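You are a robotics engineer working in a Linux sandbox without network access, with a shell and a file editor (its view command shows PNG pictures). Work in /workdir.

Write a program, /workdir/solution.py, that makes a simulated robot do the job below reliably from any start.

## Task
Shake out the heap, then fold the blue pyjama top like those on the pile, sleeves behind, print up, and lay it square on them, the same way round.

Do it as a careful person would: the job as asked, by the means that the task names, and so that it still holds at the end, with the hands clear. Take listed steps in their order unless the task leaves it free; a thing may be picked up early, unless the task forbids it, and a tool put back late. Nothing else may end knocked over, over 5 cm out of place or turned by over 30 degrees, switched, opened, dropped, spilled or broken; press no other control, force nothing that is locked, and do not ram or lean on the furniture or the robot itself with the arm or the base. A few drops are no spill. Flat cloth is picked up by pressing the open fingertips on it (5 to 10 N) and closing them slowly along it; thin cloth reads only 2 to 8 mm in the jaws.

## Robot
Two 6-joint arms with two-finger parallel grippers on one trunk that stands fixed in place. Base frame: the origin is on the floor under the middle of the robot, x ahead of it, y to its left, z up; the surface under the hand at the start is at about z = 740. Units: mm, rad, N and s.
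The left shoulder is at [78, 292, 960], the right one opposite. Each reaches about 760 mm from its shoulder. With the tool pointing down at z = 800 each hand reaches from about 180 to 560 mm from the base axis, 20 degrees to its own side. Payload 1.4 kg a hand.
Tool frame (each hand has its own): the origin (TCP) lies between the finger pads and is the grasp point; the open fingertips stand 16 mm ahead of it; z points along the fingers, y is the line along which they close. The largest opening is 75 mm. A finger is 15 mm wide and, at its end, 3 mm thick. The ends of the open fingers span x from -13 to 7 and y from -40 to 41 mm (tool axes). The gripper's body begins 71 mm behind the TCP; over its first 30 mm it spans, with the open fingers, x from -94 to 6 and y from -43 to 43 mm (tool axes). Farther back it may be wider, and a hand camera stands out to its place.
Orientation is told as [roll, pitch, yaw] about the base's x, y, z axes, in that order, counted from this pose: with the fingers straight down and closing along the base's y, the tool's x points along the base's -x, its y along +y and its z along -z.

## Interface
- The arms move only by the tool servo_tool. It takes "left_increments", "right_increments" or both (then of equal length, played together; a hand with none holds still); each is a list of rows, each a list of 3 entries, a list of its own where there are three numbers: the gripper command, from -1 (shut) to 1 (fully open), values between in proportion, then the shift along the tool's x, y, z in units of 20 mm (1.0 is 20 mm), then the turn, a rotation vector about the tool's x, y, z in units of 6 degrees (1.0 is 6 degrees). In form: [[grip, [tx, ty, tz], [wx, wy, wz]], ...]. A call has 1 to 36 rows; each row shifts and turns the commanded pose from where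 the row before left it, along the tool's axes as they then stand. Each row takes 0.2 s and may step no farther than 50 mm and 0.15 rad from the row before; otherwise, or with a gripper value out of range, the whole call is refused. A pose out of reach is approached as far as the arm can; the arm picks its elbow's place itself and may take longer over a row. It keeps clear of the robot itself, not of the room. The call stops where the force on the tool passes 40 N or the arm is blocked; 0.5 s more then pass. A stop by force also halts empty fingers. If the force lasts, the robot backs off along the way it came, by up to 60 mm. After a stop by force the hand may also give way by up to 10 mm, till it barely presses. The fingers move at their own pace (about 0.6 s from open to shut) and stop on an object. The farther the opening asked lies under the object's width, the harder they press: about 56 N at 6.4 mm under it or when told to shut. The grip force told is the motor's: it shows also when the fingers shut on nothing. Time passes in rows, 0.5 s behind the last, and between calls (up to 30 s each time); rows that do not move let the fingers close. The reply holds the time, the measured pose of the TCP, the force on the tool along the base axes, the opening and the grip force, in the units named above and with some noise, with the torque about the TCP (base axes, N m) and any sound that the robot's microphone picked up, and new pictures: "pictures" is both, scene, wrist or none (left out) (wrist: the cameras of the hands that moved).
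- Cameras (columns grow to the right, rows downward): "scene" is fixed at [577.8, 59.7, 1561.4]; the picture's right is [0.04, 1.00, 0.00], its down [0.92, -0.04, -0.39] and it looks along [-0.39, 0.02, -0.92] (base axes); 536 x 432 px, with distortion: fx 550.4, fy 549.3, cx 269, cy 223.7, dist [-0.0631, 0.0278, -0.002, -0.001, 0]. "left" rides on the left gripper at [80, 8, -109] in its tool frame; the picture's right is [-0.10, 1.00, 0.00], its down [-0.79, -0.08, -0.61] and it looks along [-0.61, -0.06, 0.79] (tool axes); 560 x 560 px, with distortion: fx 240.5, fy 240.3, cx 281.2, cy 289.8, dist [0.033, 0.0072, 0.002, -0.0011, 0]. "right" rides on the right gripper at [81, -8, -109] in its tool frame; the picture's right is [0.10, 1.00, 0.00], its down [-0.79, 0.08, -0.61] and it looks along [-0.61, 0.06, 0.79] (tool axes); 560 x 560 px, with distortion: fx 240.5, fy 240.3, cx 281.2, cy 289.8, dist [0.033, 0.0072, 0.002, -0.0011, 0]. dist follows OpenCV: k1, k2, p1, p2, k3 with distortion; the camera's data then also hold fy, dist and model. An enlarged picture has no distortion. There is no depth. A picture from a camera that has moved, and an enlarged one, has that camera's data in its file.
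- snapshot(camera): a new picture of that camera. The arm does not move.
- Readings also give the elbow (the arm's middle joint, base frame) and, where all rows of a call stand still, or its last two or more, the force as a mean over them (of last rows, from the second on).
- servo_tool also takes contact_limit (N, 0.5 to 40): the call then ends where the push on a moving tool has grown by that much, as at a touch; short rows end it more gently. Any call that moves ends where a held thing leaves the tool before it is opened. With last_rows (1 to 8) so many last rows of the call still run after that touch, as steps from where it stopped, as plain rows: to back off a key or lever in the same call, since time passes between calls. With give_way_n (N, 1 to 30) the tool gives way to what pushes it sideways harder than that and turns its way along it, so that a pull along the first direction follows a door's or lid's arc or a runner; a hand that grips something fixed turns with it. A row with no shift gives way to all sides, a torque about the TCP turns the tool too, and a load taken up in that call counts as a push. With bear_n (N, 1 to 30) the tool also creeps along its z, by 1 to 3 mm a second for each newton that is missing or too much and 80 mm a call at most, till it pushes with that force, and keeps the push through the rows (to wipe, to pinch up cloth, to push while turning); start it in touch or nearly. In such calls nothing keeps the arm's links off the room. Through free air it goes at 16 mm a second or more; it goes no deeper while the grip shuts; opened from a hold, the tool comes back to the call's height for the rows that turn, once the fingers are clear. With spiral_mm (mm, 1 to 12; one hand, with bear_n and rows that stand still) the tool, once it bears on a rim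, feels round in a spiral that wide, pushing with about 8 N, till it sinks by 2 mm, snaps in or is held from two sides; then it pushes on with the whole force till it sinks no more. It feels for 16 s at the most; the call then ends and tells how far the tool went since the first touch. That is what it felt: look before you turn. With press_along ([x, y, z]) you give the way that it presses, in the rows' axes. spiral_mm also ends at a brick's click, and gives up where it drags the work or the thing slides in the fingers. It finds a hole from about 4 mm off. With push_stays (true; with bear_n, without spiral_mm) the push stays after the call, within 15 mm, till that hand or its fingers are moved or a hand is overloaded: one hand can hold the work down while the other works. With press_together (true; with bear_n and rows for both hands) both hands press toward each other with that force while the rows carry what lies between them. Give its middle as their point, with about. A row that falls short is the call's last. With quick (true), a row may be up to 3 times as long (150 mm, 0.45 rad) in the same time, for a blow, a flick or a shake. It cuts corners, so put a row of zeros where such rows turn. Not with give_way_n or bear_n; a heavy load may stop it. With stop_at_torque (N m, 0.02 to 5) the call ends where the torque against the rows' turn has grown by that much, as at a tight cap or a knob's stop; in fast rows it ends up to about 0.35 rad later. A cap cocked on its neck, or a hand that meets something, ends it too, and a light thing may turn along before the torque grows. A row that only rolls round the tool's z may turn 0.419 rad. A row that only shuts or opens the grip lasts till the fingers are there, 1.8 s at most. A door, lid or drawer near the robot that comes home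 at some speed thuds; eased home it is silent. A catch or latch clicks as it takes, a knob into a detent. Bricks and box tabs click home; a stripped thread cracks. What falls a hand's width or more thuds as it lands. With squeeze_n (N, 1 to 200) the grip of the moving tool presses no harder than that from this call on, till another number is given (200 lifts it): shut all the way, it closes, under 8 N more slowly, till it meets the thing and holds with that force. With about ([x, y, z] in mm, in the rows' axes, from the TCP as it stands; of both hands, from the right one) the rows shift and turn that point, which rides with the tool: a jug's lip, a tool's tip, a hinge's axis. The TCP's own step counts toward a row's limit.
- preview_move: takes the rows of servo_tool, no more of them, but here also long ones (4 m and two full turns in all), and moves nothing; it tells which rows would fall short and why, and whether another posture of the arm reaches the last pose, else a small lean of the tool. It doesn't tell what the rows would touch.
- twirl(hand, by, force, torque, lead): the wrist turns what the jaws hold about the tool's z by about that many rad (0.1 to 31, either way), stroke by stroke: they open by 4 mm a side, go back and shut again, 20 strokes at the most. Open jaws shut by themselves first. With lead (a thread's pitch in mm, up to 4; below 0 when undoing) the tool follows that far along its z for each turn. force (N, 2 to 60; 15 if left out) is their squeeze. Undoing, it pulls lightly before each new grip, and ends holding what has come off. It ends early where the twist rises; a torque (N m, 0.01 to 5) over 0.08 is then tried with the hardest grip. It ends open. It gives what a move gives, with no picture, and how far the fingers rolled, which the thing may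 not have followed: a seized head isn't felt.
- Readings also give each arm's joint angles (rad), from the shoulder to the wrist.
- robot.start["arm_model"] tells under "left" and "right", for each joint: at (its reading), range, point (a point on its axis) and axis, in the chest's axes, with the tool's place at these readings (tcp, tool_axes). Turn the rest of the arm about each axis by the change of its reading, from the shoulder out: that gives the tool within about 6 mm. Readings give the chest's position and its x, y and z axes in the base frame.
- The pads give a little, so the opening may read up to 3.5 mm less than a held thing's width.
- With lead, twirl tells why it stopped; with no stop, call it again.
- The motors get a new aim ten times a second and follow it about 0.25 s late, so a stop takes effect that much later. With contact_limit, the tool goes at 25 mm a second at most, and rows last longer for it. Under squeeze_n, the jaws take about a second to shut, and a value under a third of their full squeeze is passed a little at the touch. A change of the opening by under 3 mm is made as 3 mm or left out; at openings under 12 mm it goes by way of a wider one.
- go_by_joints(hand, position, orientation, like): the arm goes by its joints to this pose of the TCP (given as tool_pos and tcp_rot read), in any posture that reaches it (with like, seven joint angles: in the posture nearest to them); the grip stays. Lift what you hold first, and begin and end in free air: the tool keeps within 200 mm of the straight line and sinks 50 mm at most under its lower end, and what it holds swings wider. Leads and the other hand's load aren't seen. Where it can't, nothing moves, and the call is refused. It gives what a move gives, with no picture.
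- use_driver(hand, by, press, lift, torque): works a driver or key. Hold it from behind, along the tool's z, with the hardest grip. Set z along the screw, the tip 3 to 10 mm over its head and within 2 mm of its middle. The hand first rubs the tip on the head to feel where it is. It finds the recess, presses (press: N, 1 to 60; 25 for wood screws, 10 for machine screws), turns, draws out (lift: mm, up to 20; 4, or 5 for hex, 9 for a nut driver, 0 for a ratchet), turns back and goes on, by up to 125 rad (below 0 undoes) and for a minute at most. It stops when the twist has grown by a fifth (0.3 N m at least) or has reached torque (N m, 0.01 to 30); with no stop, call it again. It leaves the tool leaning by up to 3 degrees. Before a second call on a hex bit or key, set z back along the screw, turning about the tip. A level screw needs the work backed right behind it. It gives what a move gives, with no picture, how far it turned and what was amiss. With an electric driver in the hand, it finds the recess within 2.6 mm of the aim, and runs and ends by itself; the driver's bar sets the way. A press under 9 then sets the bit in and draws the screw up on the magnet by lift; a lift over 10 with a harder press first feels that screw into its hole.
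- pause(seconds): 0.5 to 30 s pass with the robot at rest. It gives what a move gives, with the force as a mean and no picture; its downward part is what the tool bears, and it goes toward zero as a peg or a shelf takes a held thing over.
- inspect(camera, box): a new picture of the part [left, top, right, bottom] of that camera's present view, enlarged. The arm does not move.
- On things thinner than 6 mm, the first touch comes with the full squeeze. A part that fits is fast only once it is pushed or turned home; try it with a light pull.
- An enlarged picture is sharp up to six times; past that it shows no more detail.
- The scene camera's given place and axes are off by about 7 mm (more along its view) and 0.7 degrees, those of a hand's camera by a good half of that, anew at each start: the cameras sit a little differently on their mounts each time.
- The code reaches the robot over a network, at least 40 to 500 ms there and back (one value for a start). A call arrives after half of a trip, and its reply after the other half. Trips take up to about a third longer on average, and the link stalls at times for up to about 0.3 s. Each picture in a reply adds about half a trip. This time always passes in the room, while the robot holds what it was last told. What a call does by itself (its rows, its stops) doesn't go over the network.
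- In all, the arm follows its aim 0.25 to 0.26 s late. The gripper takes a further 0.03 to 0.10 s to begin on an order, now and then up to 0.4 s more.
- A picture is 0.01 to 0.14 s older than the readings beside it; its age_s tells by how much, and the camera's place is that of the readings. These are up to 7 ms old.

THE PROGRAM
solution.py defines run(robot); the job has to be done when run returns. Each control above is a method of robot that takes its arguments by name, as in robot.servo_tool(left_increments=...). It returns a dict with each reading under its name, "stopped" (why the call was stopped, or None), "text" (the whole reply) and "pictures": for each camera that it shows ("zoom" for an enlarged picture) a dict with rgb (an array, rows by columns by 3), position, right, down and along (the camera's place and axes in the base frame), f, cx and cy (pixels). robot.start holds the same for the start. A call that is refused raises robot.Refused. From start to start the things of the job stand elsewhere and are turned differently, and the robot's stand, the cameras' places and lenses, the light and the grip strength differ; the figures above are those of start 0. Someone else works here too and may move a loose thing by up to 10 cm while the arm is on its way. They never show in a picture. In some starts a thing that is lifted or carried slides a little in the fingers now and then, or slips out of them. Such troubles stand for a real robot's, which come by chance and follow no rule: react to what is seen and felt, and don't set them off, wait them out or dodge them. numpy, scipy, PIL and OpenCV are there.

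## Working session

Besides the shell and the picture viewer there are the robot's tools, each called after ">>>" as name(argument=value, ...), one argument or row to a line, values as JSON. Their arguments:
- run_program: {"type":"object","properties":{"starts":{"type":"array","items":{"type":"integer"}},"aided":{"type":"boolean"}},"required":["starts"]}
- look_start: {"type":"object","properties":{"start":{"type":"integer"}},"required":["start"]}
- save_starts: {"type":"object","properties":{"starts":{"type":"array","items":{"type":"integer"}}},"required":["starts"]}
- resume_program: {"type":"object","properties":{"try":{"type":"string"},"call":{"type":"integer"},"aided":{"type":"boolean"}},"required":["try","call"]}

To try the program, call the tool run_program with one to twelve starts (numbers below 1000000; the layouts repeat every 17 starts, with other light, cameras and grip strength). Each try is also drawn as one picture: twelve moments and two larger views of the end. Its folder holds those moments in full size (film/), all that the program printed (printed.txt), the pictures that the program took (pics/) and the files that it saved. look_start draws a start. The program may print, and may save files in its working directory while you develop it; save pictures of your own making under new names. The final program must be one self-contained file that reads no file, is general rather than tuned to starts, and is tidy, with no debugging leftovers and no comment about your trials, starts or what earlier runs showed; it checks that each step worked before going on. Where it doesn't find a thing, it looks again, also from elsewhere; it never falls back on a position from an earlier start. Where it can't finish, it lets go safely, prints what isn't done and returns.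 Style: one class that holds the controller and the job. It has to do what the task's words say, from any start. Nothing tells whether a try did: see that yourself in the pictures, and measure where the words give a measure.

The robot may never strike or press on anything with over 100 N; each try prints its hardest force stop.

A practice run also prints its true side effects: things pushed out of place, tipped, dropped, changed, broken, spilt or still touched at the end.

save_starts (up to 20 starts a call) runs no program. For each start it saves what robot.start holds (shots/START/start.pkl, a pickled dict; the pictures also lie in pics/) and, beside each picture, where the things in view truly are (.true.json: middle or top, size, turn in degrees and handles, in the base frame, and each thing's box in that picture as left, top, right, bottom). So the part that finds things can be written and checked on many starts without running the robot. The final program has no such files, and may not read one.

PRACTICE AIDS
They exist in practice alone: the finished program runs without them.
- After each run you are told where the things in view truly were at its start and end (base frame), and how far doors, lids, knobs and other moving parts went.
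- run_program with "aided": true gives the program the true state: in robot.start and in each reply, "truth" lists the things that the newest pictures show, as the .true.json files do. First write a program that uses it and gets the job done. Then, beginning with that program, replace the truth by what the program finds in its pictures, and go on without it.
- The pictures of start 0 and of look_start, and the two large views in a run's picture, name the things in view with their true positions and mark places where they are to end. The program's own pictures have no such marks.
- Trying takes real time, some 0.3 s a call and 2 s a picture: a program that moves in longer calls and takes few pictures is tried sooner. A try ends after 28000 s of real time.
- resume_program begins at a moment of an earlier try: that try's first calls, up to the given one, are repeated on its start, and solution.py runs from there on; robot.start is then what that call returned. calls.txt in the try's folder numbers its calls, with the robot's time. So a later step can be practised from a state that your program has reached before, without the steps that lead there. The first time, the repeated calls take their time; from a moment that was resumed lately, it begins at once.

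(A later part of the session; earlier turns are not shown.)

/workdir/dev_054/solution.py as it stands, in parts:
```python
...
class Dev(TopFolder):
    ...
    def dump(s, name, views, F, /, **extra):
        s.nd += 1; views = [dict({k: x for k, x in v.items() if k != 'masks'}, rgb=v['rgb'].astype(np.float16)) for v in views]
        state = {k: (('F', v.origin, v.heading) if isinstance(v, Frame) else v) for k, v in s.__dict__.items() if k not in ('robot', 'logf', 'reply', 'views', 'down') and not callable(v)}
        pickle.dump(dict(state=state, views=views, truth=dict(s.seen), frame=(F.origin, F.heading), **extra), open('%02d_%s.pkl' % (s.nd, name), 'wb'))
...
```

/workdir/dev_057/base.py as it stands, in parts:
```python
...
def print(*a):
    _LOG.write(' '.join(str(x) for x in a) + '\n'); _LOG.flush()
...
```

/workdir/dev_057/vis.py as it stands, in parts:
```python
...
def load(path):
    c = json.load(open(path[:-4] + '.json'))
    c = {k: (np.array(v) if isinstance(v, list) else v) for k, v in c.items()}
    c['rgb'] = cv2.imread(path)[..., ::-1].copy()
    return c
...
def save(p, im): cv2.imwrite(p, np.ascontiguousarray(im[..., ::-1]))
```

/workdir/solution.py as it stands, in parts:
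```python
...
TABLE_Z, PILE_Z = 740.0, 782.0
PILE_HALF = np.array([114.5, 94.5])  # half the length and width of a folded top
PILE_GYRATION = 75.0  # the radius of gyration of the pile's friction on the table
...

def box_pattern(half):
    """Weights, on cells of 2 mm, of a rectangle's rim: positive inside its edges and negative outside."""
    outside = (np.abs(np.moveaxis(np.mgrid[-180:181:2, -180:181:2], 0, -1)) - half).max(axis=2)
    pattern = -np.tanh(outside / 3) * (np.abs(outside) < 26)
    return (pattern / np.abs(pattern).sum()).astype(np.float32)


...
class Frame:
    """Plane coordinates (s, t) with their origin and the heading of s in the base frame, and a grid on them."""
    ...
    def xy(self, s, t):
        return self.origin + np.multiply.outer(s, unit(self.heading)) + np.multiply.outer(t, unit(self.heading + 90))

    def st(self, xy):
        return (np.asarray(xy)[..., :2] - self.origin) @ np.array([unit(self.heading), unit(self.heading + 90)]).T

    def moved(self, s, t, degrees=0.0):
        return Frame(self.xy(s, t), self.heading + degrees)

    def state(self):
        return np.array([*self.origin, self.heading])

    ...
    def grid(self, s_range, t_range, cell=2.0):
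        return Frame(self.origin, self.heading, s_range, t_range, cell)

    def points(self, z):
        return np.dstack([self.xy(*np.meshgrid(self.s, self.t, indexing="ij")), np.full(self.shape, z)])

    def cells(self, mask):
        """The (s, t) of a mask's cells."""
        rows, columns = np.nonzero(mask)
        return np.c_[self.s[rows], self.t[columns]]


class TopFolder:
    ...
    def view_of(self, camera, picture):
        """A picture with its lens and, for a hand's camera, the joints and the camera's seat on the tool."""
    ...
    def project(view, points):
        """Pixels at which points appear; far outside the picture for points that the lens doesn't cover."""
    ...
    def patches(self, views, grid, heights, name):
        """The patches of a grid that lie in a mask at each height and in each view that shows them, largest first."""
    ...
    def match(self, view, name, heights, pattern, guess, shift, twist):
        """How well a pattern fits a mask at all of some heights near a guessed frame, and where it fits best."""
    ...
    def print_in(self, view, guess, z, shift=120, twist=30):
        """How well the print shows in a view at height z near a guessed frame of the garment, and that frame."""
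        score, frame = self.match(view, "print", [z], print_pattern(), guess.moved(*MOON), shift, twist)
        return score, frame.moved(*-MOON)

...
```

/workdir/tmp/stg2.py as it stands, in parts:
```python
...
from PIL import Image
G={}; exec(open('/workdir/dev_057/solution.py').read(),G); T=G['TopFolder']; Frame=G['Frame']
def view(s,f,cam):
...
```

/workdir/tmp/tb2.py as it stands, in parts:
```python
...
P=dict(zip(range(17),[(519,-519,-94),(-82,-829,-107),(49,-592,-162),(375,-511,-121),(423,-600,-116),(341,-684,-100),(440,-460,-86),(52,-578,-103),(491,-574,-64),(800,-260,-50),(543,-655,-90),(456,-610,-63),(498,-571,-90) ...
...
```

```bash
cd /workdir; grep -h -E "^LEAN|^PILE right" runs/056_start{130,230,236,90,303,304}/log.txt | cut -c1-150 | sed 's/ read .*tipz/ tipz/' | head -90
```

```text
PILE right true [ 456. -609.] 27.0 seen [-5.5 -8.2] 0 green [-3.6 -0.4] -2.0
PILE right true [ 456. -609.] 27.0 seen [-5.9 -7.9] 0 green [-3.6 -0.4] -2.0
PILE right true [ 483. -198.] -34.0 seen [ 4.4 -4.6] -1 green [-6.1  5.5] -3.0
PILE right true [ 478. -198.] -42.0 seen [ 4.4 -2.3] 0 green [-5.5  3.1] -2.0
PILE right true [ 478. -198.] -42.0 seen [10.4  0.2] -3 green [-5.5  3.1] -2.0
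LEAN right r 414 ang 59 len 60 plan [20, 20] tipz [13, 10, 8, 12, 14, 15, 15, 15]
PILE right true [ 498. -171.] -21.0 seen [ 6.7 -3.7] -3 green [-6.1  1.9] -7.0
LEAN left r 578 ang -60 len 124 plan [21, 22] tipz [13, 11, 7, 6, 8, 7, 9, 13, 17, 19, 20, 20]
PILE right true [ 462. -275.] -14.0 seen [ 3.4 -8.5] 0 green [-4.1  4.1] -8.0
LEAN right r 460 ang -118 len 159 plan [12, 20] tipz [14, 15, 14, 14, 15, 16, 15,
PILE right true [ 413. -425.] -9.0 seen [-0.8 -9.1] -3 green [-1.9  5.8] -8.0
LEAN right r 334 ang -81 len 157 plan [19, 20] tipz [12, 9, 8, 9, 11, 12, 13, 13
PILE right true [ 432. -572.] 16.0 seen [ -1.  -13.8] -2 green [ 2.6 12.8] -7.0
LEAN right r 370 ang -39 len 40 plan [20, 20] tipz [11, 10, 13, 14, 14, 14]
PILE right true [ 457. -615.] 24.0 seen [ -4.7 -12.8] -2 green [0.9 9.4] -7.0
PILE right true [ 772. -237.] 48.0 seen [-21.9   9.2] 1 green [0.2 4.2] -2.0
PILE right true [ 772. -237.] 48.0 seen [-22.    7.6] 1 green [0.2 4.2] -2.0
PILE right true [567. -76.] -4.0 seen [-20.7  -5.4] 0 green [-14.7  10. ] -4.0
PILE right true [563. -69.] -23.0 seen [-21.1  -7.2] -2 green [-9.  13.6] -5.0
PILE right true [563. -69.] -24.0 seen [-15.6  -3.8] 0 green [-9.2 13.4] -4.0
LEAN right r 532 ang 62 len 60 plan [20, 20] tipz [11, 5, 6, 16, 16, 12, 13, 11]
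PILE right true [563. -28.] -4.0 seen [-23.5   3.8] -2 green [-10.6  -6.8] -14.0
LEAN left r 485 ang -49 len 160 plan [20, 20] tipz [11, 10, 12, 15, 16, 17, 17, 
PILE right true [ 600. -142.] 27.0 seen [-19.3   6.8] 1 green [-9.8  0.5] -14.0
LEAN right r 477 ang -78 len 88 plan [19, 20] tipz [14, 7, 5, 7, 10, 9, 9, 12, 13, 12]
PILE right true [ 643. -189.] 55.0 seen [-15.9   6.4] 1 green [-6.8 -6. ] -14.0
LEAN right r 492 ang -50 len 40 plan [20, 20] tipz [9, 9, 12, 14, 14, 14]
PILE right true [ 680. -206.] 56.0 seen [-15.4  -0.5] 1 green [-7.2 -3.6] -15.0
LEAN right r 551 ang -52 len 60 plan [20, 21] tipz [13, 11, 12, 13, 12, 12, 12, 13]
PILE right true [ 729. -247.] 46.0 seen [-18.1  -7.2] -4 green [-7.8 -0.6] -13.0
LEAN right r 547 ang -52 len 30 plan [20, 20] tipz [12, 11, 13, 17, 17, 17]
PILE right true [ 768. -261.] 56.0 seen [-16.3  -7.6] -3 green [-6.4  4.1] -12.0
PILE right true [ 409. -653.] -13.0 seen [-22.5  -6.8] 0 green [-2.2  0.5] -3.0
PILE right true [ 409. -653.] -13.0 seen [-23.2  -7.7] 0 green [-2.2  0.5] -3.0
PILE right true [ 498. -224.] -58.0 seen [-11.1 -18.7] 1 green [-4.5  0.4] -2.0
PILE right true [ 498. -224.] -58.0 seen [-17.2 -19.2] 0 green [-4.5  0.4] -2.0
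LEAN right r 470 ang 132 len 124 plan [5, 14] tipz [13, 11, 7, 6, 14, 12, 9, 5, 11, 14, 9, 9]
PILE right true [ 441. -111.] -49.0 seen [-21.8 -18.1] 2 green [-3.   2.6] -2.0
LEAN left r 475 ang -84 len 157 plan [19, 20] tipz [11, 11, 4, 5, 13, 15, 16, 16
PILE right true [ 429. -236.] -3.0 seen [-35.3 -13.6] 6 green [1.  0.1] -1.0
LEAN right r 356 ang -117 len 162 plan [20, 20] tipz [11, 9, 5, 9, 10, 8, 8, 8, 12, 13, 
PILE right true [ 464. -394.] 2.0 seen [-33.3 -14.1] 4 green [3.1 2.9] -2.0
LEAN right r 399 ang -91 len 160 plan [19, 19] tipz [7, 5, 9, 9, 9, 9, 10, 9, 9,
PILE right true [ 440. -560.] -9.0 seen [-32.4 -19.4] 2 green [ 2.8 -4.6] -2.0
LEAN right r 403 ang -72 len 39 plan [20, 20] tipz [11, 5, 9, 8, 7, 9]
PILE right true [ 434. -610.] -9.0 seen [-32.1 -20. ] 2 green [ 2.8 -4.6] -3.0
LEAN right r 464 ang -69 len 29 plan [20, 20] tipz [13, 8, 6, 7, 9, 9]
PILE right true [ 424. -642.] -22.0 seen [-25.9 -23. ] 2 green [-0.6  4.1] -3.0
PILE right true [ 341. -684.] -10.0 seen [1.7 8.3] 1 green [-1.6 -2.3] -2.0
PILE right true [ 341. -684.] -10.0 seen [4.4 9. ] 1 green [-1.6 -2.3] -2.0
PILE right true [ 470. -260.] -64.0 seen [-7.7  5.9] 0 green [-3.6 -0.5] -2.0
PILE right true [ 465. -258.] -65.0 seen [-14.1   8.4] 0 green [-3.1  0.4] -2.0
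LEAN right r 465 ang 129 len 124 plan [7, 16] tipz [15, 12, 8, 8, 8, 11, 11, 12, 12, 13, 13, 13]
PILE right true [ 413. -146.] -49.0 seen [-15.8   7.9] 1 green [1.3 1.5] -3.0
LEAN left r 487 ang -82 len 158 plan [20, 20] tipz [13, 8, 9, 10, 6, 7, 8, 8, 8,
PILE right true [ 365. -261.] -14.0 seen [-17.7   3.3] 1 green [2.9 0.7] -3.0
LEAN right r 316 ang -126 len 162 plan [20, 20] tipz [9, 9, 5, 10, 12, 13, 13, 1
PILE right true [ 397. -415.] -2.0 seen [-12.5   2.9] 1 green [5.  1.2] -2.0
LEAN right r 348 ang -92 len 160 plan [19, 19] tipz [10, 5, 10, 10, 10, 9, 9, 10, 9, 9, 
PILE right true [ 390. -579.] 1.0 seen [-10.5   3.5] 1 green [5.1 2.9] -2.0
LEAN right r 406 ang -67 len 59 plan [20, 20] tipz [11, 4, 10, 12, 14, 14, 14, 14]
PILE right true [ 374. -634.] -12.0 seen [-12.4  -0.4] 1 green [4.7 2. ] -1.0
LEAN right r 416 ang -66 len 39 plan [20, 20] tipz [11, 5, 10, 13, 15, 15]
PILE right true [ 360. -678.] -14.0 seen [-13.4   3.3] 0 green [5.1 4.4] -1.0
PILE right true [ 480. -676.] -24.0 seen [-13.8  -5.3] -2 green [-5.5  7.4] -3.0
PILE right true [ 480. -676.] -24.0 seen [-14.5  -5.7] -2 green [-5.5  7.4] -3.0
PILE right true [ 480. -277.] -61.0 seen [-4.6 -8. ] -1 green [-4.5  0.2] -2.0
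PILE right true [ 476. -276.] -61.0 seen [-13.5  -2.2] -6 green [-4.5  0.2] -3.0
LEAN right r 475 ang 116 len 122 plan [11, 20] tipz [14, 14, 14, 10, 5, 10, 13, 14, 13, 12, 12, 12
PILE right true [ 416. -164.] -72.0 seen [-15.1  -1.2] -5 green [4.4 7. ] -3.0
LEAN right r 457 ang -115 len 159 plan [13, 20] tipz [14, 13, 9, 10, 11, 13, 15, 
PILE right true [ 427. -304.] -66.0 seen [-3. -8.] -8 green [-6.1  6. ] -3.0
LEAN right r 348 ang -82 len 157 plan [19, 20] tipz [12, 8, 11, 9, 9, 8, 9, 9, 9
PILE right true [ 490. -439.] -53.0 seen [-5.4 -8.8] -8 green [-8.6  5.2] -3.0
LEAN right r 455 ang 77 len 89 plan [19, 20] tipz [13, 7, 8, 10, 14, 15, 15, 15, 14, 14]
PILE right true [ 516. -403.] -27.0 seen [-10.8  -0.9] -8 green [-7.6  6.2] -6.0
LEAN right r 458 ang -116 len 124 plan [13, 20] tipz [14, 13, 14, 8, 9, 8, 11, 11, 13, 13, 14, 14
PILE right true [ 510. -497.] -3.0 seen [-13.   -2.2] -7 green [-3.9 -2.2] -5.0
LEAN right r 499 ang -95 len 159 plan [17, 19] tipz [14, 12, 10, 7, 8, 6, 14, 9,
PILE right true [ 441. -636.] -24.0 seen [-9.8 -9.8] -8 green [-7.8  5.3] -6.0
LEAN right r 385 ang 13 len 40 plan [20, 20] tipz [12, 12, 13, 15, 16, 16]
PILE right true [ 483. -663.] -22.0 seen [-9.3 -9.4] -8 green [-9.3  7. ] -5.0
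PILE right true [ 409. -653.] -13.0 seen [-27.4  -7.1] 0 green [-2.2  0.5] -3.0
PILE right true [ 409. -653.] -13.0 seen [-26.5  -7.8] 0 green [-2.2  0.5] -3.0
PILE right true [ 505. -239.] -58.0 seen [-13.9 -18.6] 1 green [-4.5  0.4] -2.0
PILE right true [ 505. -239.] -58.0 seen [-19.  -14.7] 1 green [-4.5  0.4] -2.0
LEAN right r 446 ang 124 len 57 plan [12, 20] tipz [15, 13, 10, 12, 8, 6, 7, 8]
PILE right true [ 497. -196.] -69.0 seen [-14.6 -14.6] 2 green [2.4 3.4] -2.0
LEAN right r 479 ang 119 len 90 plan [9, 13] tipz [14, 14, 11, 5, 6, 14, 14, 12, 12, 7]
PILE right true [ 455. -115.] -53.0 seen [-23.  -14.2] 2 green [-3.  1.] -2.0
```

```bash
cd /workdir; cat dev/z_dev.py | cut -c1-260; cat dev/fake.py | cut -c1-220 | head -80; ls runs/056_start130
```

```text
import os, time, pickle
np.set_printoptions(precision=1, suppress=True, linewidth=200, legacy='1.25')
KNOWN = ['t', 'chest position', 'chest axes', 'stops so far'] + [h + '_' + k for h in HANDS for k in ('tool_pos', 'tcp_rot', 'ft_force', 'moment', 'finger_gap', 'gripper_force', 'joint angles', 'elbow', 'mean force')]
class Dev(TopFolder):
    def __init__(s, robot):
        s.logf = open('log.txt', 'w'); s.t0 = time.time(); s.nd = 0; s.seen = {}; s.track = []
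        s.N = int(os.getcwd().split('start')[-1].split('_')[0])
        super().__init__(robot)
    def log(s, *a):
        s.logf.write(' '.join(str(x) for x in a) + '\n'); s.logf.flush()
    note = log
    def play(s, paths, **kw):
        ok = super().play(paths, **kw); L = s.reply
        for t in L.get('truth', []): s.seen[next((k for k in ('blue', 'orange', 'green') if k in t['name']), 'x')] = t
        if len(next(iter(paths.values()))) <= 36:
            s.log('t %.1f real %d' % (L['t'], time.time() - s.t0), [l for l in L['text'].split('\n') if l.split(':')[0] not in KNOWN and 'joints allow' not in l] or '',
              *['| %s %s e%s F%s g%s' % (h[0], np.round(p[-1][0]).astype(int), np.round(s.pose(h)[0] - p[-1][0]).astype(int), np.round(L[h+'_ft_force']).astype(int), L[h+'_finger_gap']) for h, p in paths.items()])
        return ok
    def dump(s, name, views, F, /, **extra):
        s.nd += 1; views = [dict({k: x for k, x in v.items() if k != 'masks'}, rgb=v['rgb'].astype(np.float16)) for v in views]
        state = {k: (('F', v.origin, v.heading) if isinstance(v, Frame) else v) for k, v in s.__dict__.items() if k not in ('robot', 'logf', 'reply', 'views', 'down') and not callable(v)}
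        pickle.dump(dict(state=state, views=views, truth=dict(s.seen), frame=(F.origin, F.heading), **extra), open('%02d_%s.pkl' % (s.nd, name), 'wb'))
    def true(s, key='orange'):
        t = s.seen.get(key); return t and Frame(t['centre'], t['yaw'] + 90)
    def shake_out(s, *a, **k):
        r = super().shake_out(*a, **k); s.dump('flap', r.views, s.shake_at); return r
    def see_top(s, guess, at, z):
        O, F = super().see_top(guess, at, z); s.dump('flat' if at > 150 else 'hem', O.views, F or guess); t = s.seen.get('blue')
        if t and F: s.log('TRUE neck', F.st(np.array(t['neck'])).round(), 'own', F.st(np.array(t['own_corners'])).round().astype(int).tolist(), 'top', t['top_z'])
        return O, F
    def cuffs(s, O, *a):
        r = super().cuffs(O, *a); s.dump('cuffs', O.views, Frame(r.mean(0), 0).moved(-210, 0), ends=r); s.log('cuffs', r.round().tolist()); return r
    def look_down(s, *a, **k):
        s.down = super().look_down(*a, **k); return s.down
    def see_pile(s, near, hand='right'):
        covered = s.covered
        try: Q = super().see_pile(near, hand)
        except Unfinished: s.dump('pile', [s.down] if hasattr(s, 'down') else [], near.moved(114.5, 0, 180)); raise
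        T, G = s.true(), s.true('green'); s.dump('push' if covered else 'pile', [s.down], (T or Q).moved(114.5, 0, 180))
        if T and G: s.log('PILE', hand, 'true', T.origin, T.heading, 'seen', T.st(Q.origin), round(wrap(Q.heading - T.heading)), 'green', T.st(G.origin), G.heading - T.heading)
        if covered: s.score('score')
        if T and G: s.track.append((getattr(s, 'last_push', None), np.r_[T.origin, T.heading], np.r_[G.origin, G.heading], np.r_[Q.origin, Q.heading])); s.last_push = None; pickle.dump(s.track, open('track.pkl', 'wb'))
        return Q
    def score(s, tag):
        t, Q = s.seen.get('blue'), s.true()
        if t and Q: s.log(tag, 'corners', Q.st(np.array(t['corners'])).round().astype(int).tolist(), 'neck', Q.st(np.array(t['neck'])).round(), 'top', t['top_z'], 'own', Q.st(np.array(t['own_corners'])).round().astype(int).tolist())
    def inspect_result(s):
        r = super().inspect_result(); s.dump('end', [s.down], s.pile.moved(114.5, 0, 180)); s.score('SCORE'); return r
    def plan_folding(s):
        super().plan_folding(); s.log('LAYOUT', *[(F.origin.round(), round(F.heading)) for F in (s.home, s.shake_at.moved(500, 0), s.spread_at.moved(500, 0), s.halve_at.moved(114, 0), s.pile_at)], [int(t[1]) for t in s.table])
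def run(robot):
    s = Exp(robot); V = VAR.get(s.N, {}); s.log(s.N, V); globals().update(V)
    s.run()
"""dry run of solution.py against a kinematic stand-in with recorded pictures (catches crashes only)"""
import sys, os, pickle, numpy as np
from scipy.spatial.transform import Rotation as Rot
N=int(sys.argv[1]); d=f'/workdir/tmp/dry_start{N}'; os.makedirs(d,exist_ok=True); os.chdir(d)
G={}; exec(compile(open('/workdir/solution.py').read(),'solution.py','exec'),G)
import cv2
st=pickle.load(open(f'/workdir/shots/{N%17}/start.pkl','rb')); R0=np.diag([-1.,1,-1])
class Fake:
    class Refused(Exception): pass
    def __init__(s):
        s.start=st; s.p={h:(np.array(st[h+'_tool_pos']),Rot.from_euler('xyz',st[h+'_tcp_rot']).as_matrix()@R0) for h in ('left','right')}; s.t=0; s.g=dict(left=75,right=75)
    def rep(s,cams=()):
        r=dict(st,text='',stopped=None,t=s.t,pictures={c:st['pictures'][c] for c in cams},truth=[])
        for h,(p,R) in s.p.items(): r[h+'_tool_pos']=p.tolist(); r[h+'_tcp_rot']=Rot.from_matrix(R@R0).as_euler('xyz').tolist(); r[h+'_finger_gap']=max(3,s.g[h])
        return r
    def servo_tool(s,pictures=None,quick=False,**k):
        for h in s.p:
            rows=k.get(h+'_increments')
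            if not rows: continue
            assert len(rows)<=36; p,R=s.p[h]
            for g,t,w in rows:
                assert np.linalg.norm(t)*20<=(150 if quick else 50) and np.linalg.norm(w)*np.radians(6)<=(.45 if quick else .15),(t,w)
                p=p+R@np.array(t)*20; R=R@Rot.from_rotvec(np.array(w)*np.radians(6)).as_matrix(); s.g[h]=(g+1)*37.5
                q=G['joints_for'](h,(p,R))
                if q is None or (q<G['JOINT_MIN']).any() or (q>G['JOINT_MAX']).any(): print('ROW OUT',s.t,h,p.round(),None if q is None else q.round(2))
            s.p[h]=p,R; n=len(rows)
        s.t+=n*.2+.5
        return s.rep(dict(both=('scene','left','right'),wrist=('left','right'),scene=('scene',)).get(pictures,()))
    def snapshot(s,camera): return s.rep([camera])

LY=pickle.load(open('/workdir/tmp/layouts.pkl','rb'))[N%17]; Frame=G['Frame']; E=G['Exp']; W=dict(pile=Frame(LY['home'],LY['home'][2]))
def shape(F,f):
    g=Frame(F.xy(200,0),0,(-500,500),(-500,500)); a,b=F.st(g.points(0)).transpose(2,0,1); return G['Outline'](g,f(a,b),744,[None])
shirt=lambda a,b:((a>np.maximum(0.53*(abs(b)-53),0))&(a<410)&(abs(b)<153))|((a>90)&(a<180)&(abs(b)<220))
def survey(s):
    s.table=LY['table']; s.home=s.pile=W['pile']; s.room_yaw=0; s.look_down(s.home.origin); g=Frame(LY['heap'].mean(0),0); m=np.zeros(g.shape,np.uint8)
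    cv2.fillConvexPoly(m,cv2.convexHull(((g.st(LY['heap'])+400)/2)[:,::-1].astype(np.int32)),1); W['heap']=m; W['g']=g; return G['Outline'](g,m>0,744,[None])
def find_top(s,views,z=0):
    import inspect; s.views=views
    if inspect.stack()[1].function=='cuff_grasps':
        g=W['g']; p=G['tips_of'](W['drop']); cv2.line(W['heap'],(200,200),tuple(((g.st(p)+400)/2)[::-1].astype(int).tolist()),1,12); return G['Outline'](g,W['heap']>0,744,[None])
    return shape(s.spread_at,lambda a,b:(a>350)&(a<630)&(abs(b)<152))
def see_top(s,guess,at,z): s.views=s.look(guess.xy(at,0)); return shape(guess,shirt if at>150 else lambda a,b:shirt(a,b)&(a<226)),guess
def see_pile(s,near,hand='right'): s.look_down(near.origin,hand); return W['pile']
def wrapm(name,after):
    old=getattr(E,name)
    def f(s,*a,**k): r=old(s,*a,**k); after(s,r,*a); return r
    setattr(E,name,f)
wrapm('draw_pile',lambda s,r,p,goal:W.update(pile=goal)); wrapm('next_push',lambda s,r,*a:r and W.update(pile=r[2])); wrapm('let_go',lambda s,r,*a:W.update(drop=s.aim('left')))
E.survey=survey; E.find_top=find_top; E.see_top=see_top; E.see_pile=see_pile; E.print_in=lambda s,v,g,*a:(1.0 if v else 0,g); E.laid_at=lambda s:np.zeros(3); E.locate=lambda s,v:v; E.find_lines=lambda s,v:v; E.outline_sh
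op=E.play; GAP=[999,0]
def play(s,paths,**k):
    g=s.least_gap(paths)
    if g<GAP[0]: GAP[:]=g,f.t
    return op(s,paths,**k)
E.play=play
f=Fake(); G['run'](f); L=open('log.txt').read().split('\n'); print(N,'t',round(f.t),'gap',np.round(GAP),'pushes',sum(l.startswith('push to') for l in L),[l for l in L if l.startswith('EXC')])
01_pile.pkl
02_cuffs.pkl
03_flap.pkl
04_flat.pkl
05_hem.pkl
06_pile.pkl
07_pile.pkl
08_pile.pkl
09_pile.pkl
10_hem.pkl
11_lay.pkl
12_lay.pkl
13_end.pkl
14_push.pkl
15_push.pkl
16_push.pkl
17_push.pkl
18_push.pkl
19_push.pkl
calls.txt
film
film.png
log.txt
pics
printed.txt
solution.py
track.pkl
```

```bash
cd /workdir; cat > tmp/q.py <<'P'
import sys,glob,numpy as np,cv2,pickle
from PIL import Image
G={}; exec(open('/workdir/dev_057/solution.py').read(),G); T=G['TopFolder']; Frame=G['Frame']; H=G['PILE_HALF']
BAD='050_start81 050_start92 050_start93 051_start86 051_start96 052_start103 052_start106 053_start137'.split()
ims=[]
for f in sorted(glob.glob('runs/05[0-6]_start*/*_end.pkl'))[int(sys.argv[1])::2]:
    D=pickle.load(open(f,'rb')); s=T.__new__(T); v=D['views'][0]; v['rgb']=v['rgb'].astype(np.float32); P=Frame(*D['state']['pile'][1:])
    g=P.grid((-220,220),(-220,220)); m=s.patches([v],g,(788,802),'top')[0]; c=g.cells(m)
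    ext=np.array([-c.min(0),c.max(0)])-H
    sc,F=s.print_in(v,P.moved(114.5,0,180),807,50,30); moon=P.st(F.xy(*G['MOON']))
    corner=[np.linalg.norm(c-H*k,axis=1).min() for k in ((1,1),(1,-1),(-1,1),(-1,-1))]
    (cx,cy),(w,h),a=cv2.minAreaRect(c.astype(np.float32)); a=(a+45)%90-45
    name=f.split('/')[1]
    print(name.ljust(13),'BAD' if name in BAD else '   ','ext',ext.ravel().round().astype(int),'sc %.2f turn %3.0f'%(sc,G['wrap'](F.heading-P.heading-180)),'moon',moon.round().astype(int),'corner',np.round(corner).astype(int),'fill %.2f %.2f a %.0f'%(len(c)*4/np.prod(np.ptp(c,axis=0)),len(c)*4/w/h,a),flush=True)
    g=P.grid((-160,160),(-140,140),1.6); im=cv2.remap(v['rgb'],*s.project(v,g.points(795)),cv2.INTER_LINEAR); im=np.ascontiguousarray((im.clip(0,1)**0.7*255).astype(np.uint8)[::-1,::-1])
    cv2.putText(im,name.replace('_start',' '),(4,14),0,0.5,(255,0,0) if name in BAD else (0,0,0),1); ims.append(im)
pickle.dump(ims,open(f'tmp/q{sys.argv[1]}.pkl','wb'))
P
export OMP_NUM_THREADS=1; (timeout 120 python3 tmp/q.py 0 > tmp/q0.txt & timeout 120 python3 tmp/q.py 1 > tmp/q1.txt; wait); sort tmp/q0.txt tmp/q1.txt; python3 - <<'P'
import pickle,numpy as np
from PIL import Image
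a,b=[pickle.load(open(f'/workdir/tmp/q{i}.pkl','rb')) for i in (0,1)]
ims=[x for p in zip(a,b) for x in p]+a[len(b):]
while len(ims)%11: ims.append(ims[0]*0)
Image.fromarray(np.vstack([np.hstack(ims[i:i+11]) for i in range(0,len(ims),11)])).save('/workdir/tmp/a.png')
P
```

```text
050_start81   BAD ext [ 10   8   8 -12] sc 0.69 turn  -2 moon [-15   7] corner [27  1 17 45] fill 0.84 0.84 a 0
050_start82       ext [  8 -10 -16   8] sc 0.73 turn   8 moon [-70  20] corner [28 28 11 29] fill 0.86 0.87 a -2
050_start84       ext [-12 -20   6  20] sc 0.77 turn  -6 moon [-41  28] corner [18 25 27 47] fill 0.83 0.90 a -4
050_start85       ext [-16 -16   0  14] sc 0.72 turn   1 moon [-52  25] corner [19 25 19 38] fill 0.90 0.90 a -1
050_start87       ext [  0 -22  -2  14] sc 0.84 turn  -1 moon [-54  27] corner [18 37  8 37] fill 0.91 0.92 a -2
050_start88       ext [ 2 -8 -8  2] sc 0.80 turn   4 moon [-59  20] corner [14 28 18 24] fill 0.93 0.93 a 0
050_start90       ext [ -8 -16  -2  10] sc 0.76 turn   4 moon [-49  28] corner [20 21 11 41] fill 0.89 0.89 a -2
050_start92   BAD ext [ 2  8 10 -8] sc 0.55 turn   3 moon [-2 12] corner [26  1 15 62] fill 0.80 0.80 a 0
050_start93   BAD ext [ 10  14   6 -20] sc 0.69 turn   4 moon [-28  -1] corner [33  3 29 46] fill 0.82 0.84 a -5
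050_start94       ext [ -4  -8 -10  18] sc 0.80 turn   0 moon [-61  23] corner [16 23  6 26] fill 0.91 0.91 a -2
050_start95       ext [ -2 -18  -6  22] sc 0.67 turn   5 moon [-50  26] corner [19 21  5 44] fill 0.88 0.88 a -1
051_start101      ext [-8 -2 -4  6] sc 0.60 turn   1 moon [-48   4] corner [22 21 16 24] fill 0.89 0.92 a -3
051_start109      ext [-12  -4   4   8] sc 0.79 turn   1 moon [-52  22] corner [19  9 18 33] fill 0.89 0.90 a -2
051_start111      ext [  2  14 -12   4] sc 0.70 turn   3 moon [-47  17] corner [31 26 22 32] fill 0.83 0.83 a 0
051_start81       ext [-2 -8 -6  6] sc 0.74 turn   5 moon [-49  18] corner [23 21 11 28] fill 0.89 0.89 a 2
051_start82       ext [ 0 -4 -8  6] sc 0.74 turn   4 moon [-66  15] corner [18 30 12 27] fill 0.89 0.89 a 0
051_start86   BAD ext [ 18  32  -8 -32] sc 0.74 turn   4 moon [-46 -32] corner [65 11 35 11] fill 0.85 0.85 a 0
051_start87       ext [-10  -8   0   4] sc 0.79 turn   1 moon [-45   9] corner [15 18 22 24] fill 0.93 0.93 a -1
051_start92       ext [-8  0 -6  6] sc 0.64 turn   1 moon [-48  12] corner [20 21 13 24] fill 0.92 0.93 a -1
051_start93       ext [-8 -2  8  4] sc 0.51 turn   6 moon [-43   8] corner [18 11 15 34] fill 0.88 0.88 a 1
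051_start94       ext [ -4  -2 -12   2] sc 0.72 turn   0 moon [-55  14] corner [25 18 11 21] fill 0.93 0.93 a 0
051_start96   BAD ext [  6  12  -6 -14] sc 0.58 turn  -1 moon [-37   4] corner [25 23 27 39] fill 0.82 0.83 a -1
051_start97       ext [ 2 -4 -8 -4] sc 0.77 turn   4 moon [-60  22] corner [24 15 21 30] fill 0.87 0.87 a 0
052_start102      ext [ -4 -10  -6   6] sc 0.73 turn   6 moon [-48  20] corner [16 18  9 31] fill 0.90 0.91 a 2
052_start103  BAD ext [-34 -12  10  28] sc -0.21 turn  22 moon [-16  60] corner [  1  35  59 112] fill 0.65 0.72 a -45
052_start105      ext [-6 -2 -6  2] sc 0.69 turn   6 moon [-53   8] corner [22 18 15 29] fill 0.90 0.90 a 0
052_start106  BAD ext [18  4 -2  2] sc 0.63 turn  -2 moon [-41   9] corner [28 17  1 29] fill 0.84 0.86 a -2
052_start108      ext [-14   0  -2   4] sc 0.76 turn   0 moon [-48  23] corner [23 15 20 38] fill 0.88 0.88 a -1
052_start113      ext [ -2 -12  -6   6] sc 0.61 turn   5 moon [-51  20] corner [15 31  9 40] fill 0.90 0.90 a 1
052_start118      ext [-16 -14   4  14] sc 0.73 turn   1 moon [-38  17] corner [19 21 17 35] fill 0.90 0.90 a 0
052_start120      ext [-10 -16   8  18] sc 0.76 turn  -1 moon [-42  18] corner [21 22 13 35] fill 0.89 0.89 a 0
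052_start124      ext [-4  0 -6  2] sc 0.69 turn   3 moon [-60  16] corner [21 21 14 25] fill 0.92 0.92 a 0
052_start128      ext [ 2  2 -6  2] sc 0.74 turn   4 moon [-59  16] corner [32 16 16 30] fill 0.87 0.87 a 0
052_start145      ext [-8 -2 -4  8] sc 0.78 turn   6 moon [-56  16] corner [14 17 15 29] fill 0.88 0.89 a 1
053_start121      ext [-10 -16   2  14] sc 0.82 turn  -0 moon [-47  23] corner [11 28 17 37] fill 0.90 0.91 a -2
053_start123      ext [ -4 -12  -8   8] sc 0.79 turn   2 moon [-60  24] corner [22 32  5 28] fill 0.90 0.92 a -3
053_start126      ext [-12  -8   2  10] sc 0.72 turn   1 moon [-48  21] corner [16 25 19 33] fill 0.87 0.89 a -4
053_start130      ext [-14   0   0   8] sc 0.54 turn   3 moon [-48  30] corner [17  6 17 52] fill 0.84 0.84 a 0
053_start131      ext [-8  2  0  4] sc 0.59 turn   2 moon [-49  11] corner [28 14 13 32] fill 0.85 0.85 a 0
053_start132      ext [-12  -4   4   8] sc 0.62 turn   2 moon [-45  22] corner [16 19 15 38] fill 0.86 0.86 a -3
053_start133      ext [  6  -6 -12   4] sc 0.70 turn   2 moon [-59  18] corner [26 32  5 20] fill 0.87 0.90 a -3
053_start134      ext [ 2 -6 -8  4] sc 0.76 turn   8 moon [-58   5] corner [23 25 11 21] fill 0.91 0.92 a 1
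053_start137  BAD ext [ -2 -16  -4  16] sc 0.80 turn   1 moon [-38  27] corner [19 30  5 39] fill 0.88 0.88 a -2
053_start151      ext [12 -6 -8  6] sc 0.73 turn   7 moon [-57  13] corner [26 27  9 14] fill 0.88 0.90 a 1
053_start162      ext [-4 -8 -8  8] sc 0.78 turn   1 moon [-59  19] corner [16 22 14 28] fill 0.92 0.92 a 0
054_start221      ext [-10  -8   0   6] sc 0.73 turn   3 moon [-48  21] corner [16 22 15 31] fill 0.91 0.91 a -1
054_start223      ext [ -6 -12   0  18] sc 0.76 turn  -1 moon [-53  17] corner [23 23 11 34] fill 0.89 0.90 a 1
054_start224      ext [ 2 -6 -6 12] sc 0.82 turn   0 moon [-59  15] corner [20 28 17 24] fill 0.88 0.88 a 0
054_start226      ext [  6   2 -14   4] sc 0.81 turn   2 moon [-65  19] corner [29 23 12 28] fill 0.87 0.88 a -1
054_start230      ext [-10   2   2   2] sc 0.73 turn   2 moon [-52  23] corner [25 17 17 32] fill 0.86 0.86 a 0
054_start231      ext [-10  -4  14  12] sc 0.61 turn   6 moon [-36  17] corner [21 11 13 43] fill 0.82 0.83 a -2
054_start236      ext [  8  -2 -12   8] sc 0.77 turn   9 moon [-62  17] corner [23 26 13 15] fill 0.91 0.91 a 0
054_start237      ext [-8 -6 -6 14] sc 0.67 turn  -0 moon [-47  18] corner [20 24 11 33] fill 0.88 0.90 a -5
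054_start256      ext [ -8 -12  -8  16] sc 0.81 turn  -6 moon [-45  29] corner [17 34 14 33] fill 0.88 0.89 a -2
056_start130      ext [-14  -4   6   4] sc 0.61 turn   4 moon [-41  13] corner [25 14 22 39] fill 0.85 0.85 a 0
056_start230      ext [-12   2  10   8] sc 0.77 turn   7 moon [-43  11] corner [18  1 18 38] fill 0.84 0.86 a 6
056_start236      ext [  4   2 -12  -2] sc 0.79 turn   8 moon [-57  11] corner [27 24 29 17] fill 0.88 0.88 a -1
056_start301      ext [-8  8 -4 -4] sc 0.70 turn   2 moon [-42  10] corner [29 18 19 33] fill 0.86 0.86 a -1
056_start302      ext [-14  -8   2  12] sc 0.76 turn  -1 moon [-44  17] corner [11 19 22 31] fill 0.89 0.92 a -4
056_start303      ext [12  8 -4  4] sc 0.75 turn  -1 moon [-52  15] corner [28 23  6 25] fill 0.83 0.87 a -5
056_start304      ext [ 4  6 -4  8] sc 0.73 turn   6 moon [-54   8] corner [18 21 11 23] fill 0.84 0.86 a 3
056_start305      ext [-6 -8 -8  6] sc 0.74 turn   1 moon [-55  15] corner [19 26 11 26] fill 0.94 0.94 a 0
056_start90       ext [  6   2 -14   2] sc 0.80 turn   1 moon [-63  12] corner [23 24 14 18] fill 0.90 0.90 a -1
```

View /workdir/tmp/a.png

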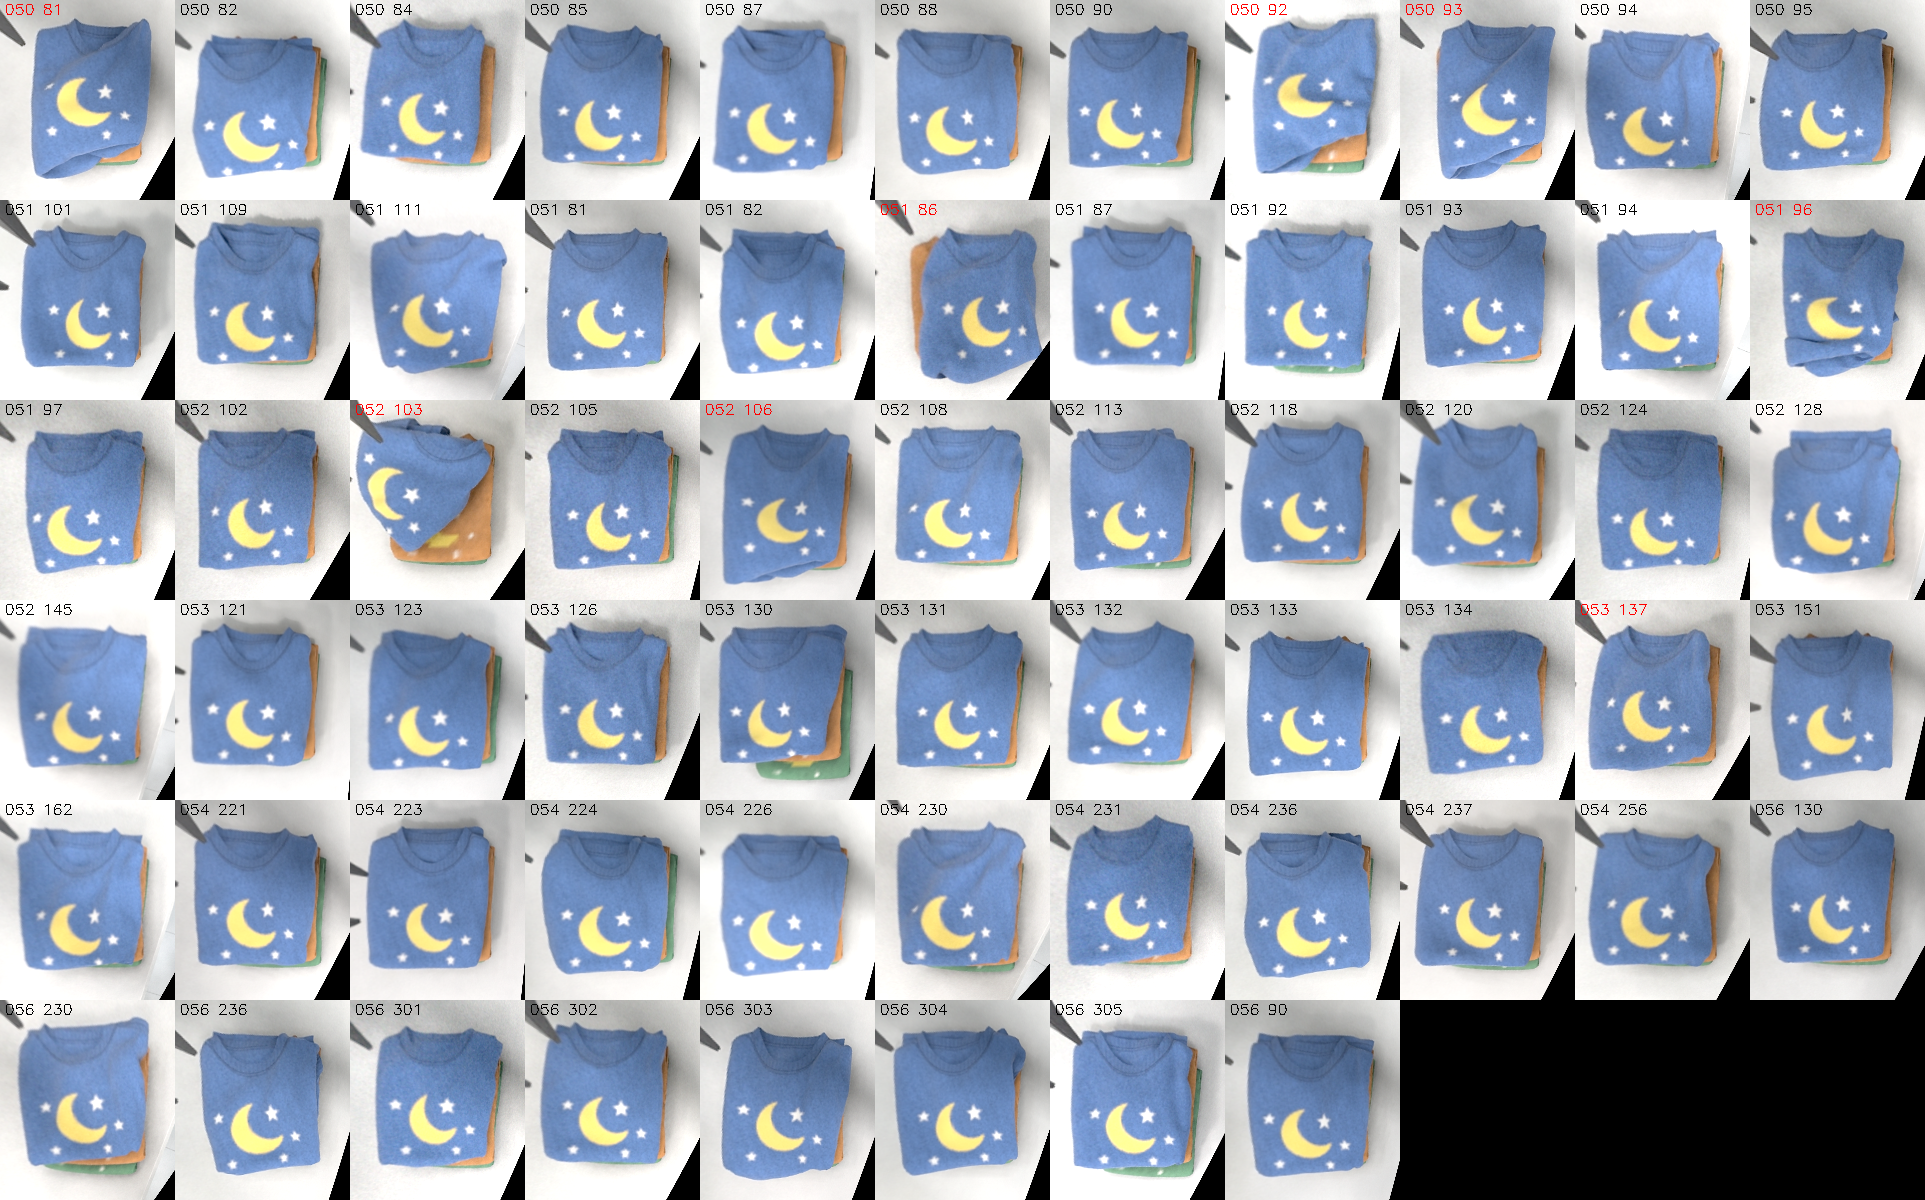

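```bash
cd /workdir; cat > tmp/q2.py <<'P'
import sys,glob,numpy as np,cv2,pickle,json
from PIL import Image
G={}; exec(open('/workdir/dev_057/solution.py').read(),G); T=G['TopFolder']; Frame=G['Frame']; H=G['PILE_HALF']
BAD='050_start81 050_start92 050_start93 051_start86 051_start96 052_start103 052_start106 053_start137'.split()
def m(s,v,P):
    g=P.grid((-220,220),(-220,220)); c=g.cells(s.patches([v],g,(788,802),'top')[0]); a,t=c.T; mid=(t.min()+t.max())/2
    e=[a[np.abs(t-mid-k)<8].min(initial=0) for k in (-60,60)]; return int(e[0]-e[1]),int(np.ptp(a))
R=[]
for f in sorted(glob.glob('runs/05[0-6]_start*/*_end.pkl')):
    D=pickle.load(open(f,'rb')); s=T.__new__(T); v=D['views'][0]; v['rgb']=v['rgb'].astype(np.float32); P=Frame(*D['state']['pile'][1:]); n=f.split('/')[1]
    R.append((m(s,v,P),n+('BAD' if n in BAD else '')))
print(sorted(R)[:4],sorted(R)[-16:])
s=T.__new__(T); s.white={}; s.find_lines=lambda v:None; s.covered=True
def view(f):
    j=json.load(open(f[:-3]+'json')); j['rgb']=np.array(Image.open(f).convert('RGB')); return s.view_of('c',j)
view('runs/057_start315/pics/000_right.png'); v=view('runs/057_start315/pics/128_right.png')
for h in (-20,-30,-40):
    sc,P=s.match(v,'pile',(755,808),G['box_pattern']((110,92)),Frame((540,-70),h),120,20); print(sc,P.state(),m(s,v,P))
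P
OMP_NUM_THREADS=1 timeout 100 python3 tmp/q2.py; grep -n "def inspect_result" -A22 dev/h_job.py; grep -n "def work" -A26 dev/h_job.py; grep -n "The pinch at the shoulder has" -A9 dev/h_job.py
```

```text
[((-12, 222), '050_start84'), ((-4, 214), '054_start237'), ((-2, 214), '051_start92'), ((-2, 216), '056_start302')] [((14, 222), '051_start97'), ((14, 222), '053_start134'), ((14, 226), '056_start230'), ((14, 228), '051_start93'), ((14, 232), '053_start151'), ((14, 236), '056_start303'), ((16, 228), '056_start304'), ((18, 218), '051_start111'), ((18, 232), '054_start231'), ((18, 238), '051_start86BAD'), ((26, 204), '052_start103BAD'), ((26, 228), '051_start96BAD'), ((26, 244), '052_start106BAD'), ((46, 246), '050_start81BAD'), ((48, 244), '050_start93BAD'), ((60, 240), '050_start92BAD')]
0.79629153 [533.57651638 -15.46507356 -22.4542663 ] (34, 234)
0.7981408 [533.51787102 -15.46125498 -22.58068279] (34, 234)
0.7969311 [533.34571287 -15.3795184  -23.05933387] (36, 236)
237:    def inspect_result(self):
238-        """Checks from above that the top lies along the pile's edges, with its print up and the same way round."""
239-        self.park("left")
240-        view, grid = self.look_down(self.pile.origin), self.pile.grid((-220, 220), (-220, 220))
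241-        patches = self.patches([view], grid, (PILE_Z + 6, PILE_Z + 20), "top")
242-        if not patches:
243-            self.undone.append("the top does not lie on the pile")
244-            return
245-        cells = grid.cells(patches[0])
246-        self.note("RESULT", cells.min(axis=0), cells.max(axis=0), "area", len(cells) * 4)
247-        off = np.abs(np.array([-cells.min(axis=0), cells.max(axis=0)]) - PILE_HALF).max()
248-        if off > 25:
249-            self.undone.append("an edge of the top lies %d mm from the pile's" % off)
250-        if self.print_in(view, self.pile.moved(PILE_HALF[0], 0, 180), PILE_Z + 25, 50, 20)[0] < PRINT_SHOWS:
251-            self.undone.append("the print does not show as on the pile")
252-
253-    def put_down(self):
254-        """Lays whatever the hands still hold up on the table, lets go and lifts both hands clear."""
255-        holding = [hand for hand in HANDS if self.holds(hand) and self.aim(hand)[0][2] > TABLE_Z + 45]
256-        free, width = [hand for hand in HANDS if hand not in holding], np.clip(self.hands_apart(), 130, 280)
257-        if free:
258-            self.jaws(free, 40.0)
259-            self.move({hand: raised(self.aim(hand), max(TABLE_Z + 120 - self.aim(hand)[0][2], 1)) for hand in free})
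274:    def work(self):
275-        """The whole job; after a setback it begins again with shaking out, and in time grows less particular."""
276-        outline = self.survey()
277-        self.plan_spreading()
278-        self.plan_folding()
279-        for leeway in LEEWAYS:
280-            try:
281-                self.spread(self.shake_out(outline))
282-                self.halve(leeway)
283-                self.see_half(leeway)
284-                self.fetch_pile()
285-                self.fold_onto_pile(leeway)
286-                break
287-            except Setback as setback:
288-                self.note("SETBACK", setback)
289-                print("Beginning again: %s." % setback)
290-                self.clear_up()
291-                outline = self.find_top(self.look(self.spread_at.xy(480, 0)))
292-        else:
293-            raise Unfinished("the top does not come to lie neatly")
294-        self.inspect_result()
295-        self.return_pile()
296-
297-    def run(self):
298-        """Does the job, leaves the hands empty and clear in any case, and prints what is not done."""
299-        try:
300-            self.work()
170:        # The pinch at the shoulder has to catch the hem below it too.
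171-        for gap in SIDE_GAPS:
172-            if self.reply["right_finger_gap"] < gap:
173-                self.note("thin", self.reply["right_finger_gap"])
174-                self.jaws(["right"], SIDE_OPENING)
175-                self.move({"right": raised(self.pose("right"), 30)})
176-                self.press_and_close({"right": grasps["right"]}, SIDE_OPENING, 10)
177-        return grasps, (ends["left"] + ends["right"]) / 2
178-
179-    def fold_onto_pile(self, leeway):
```

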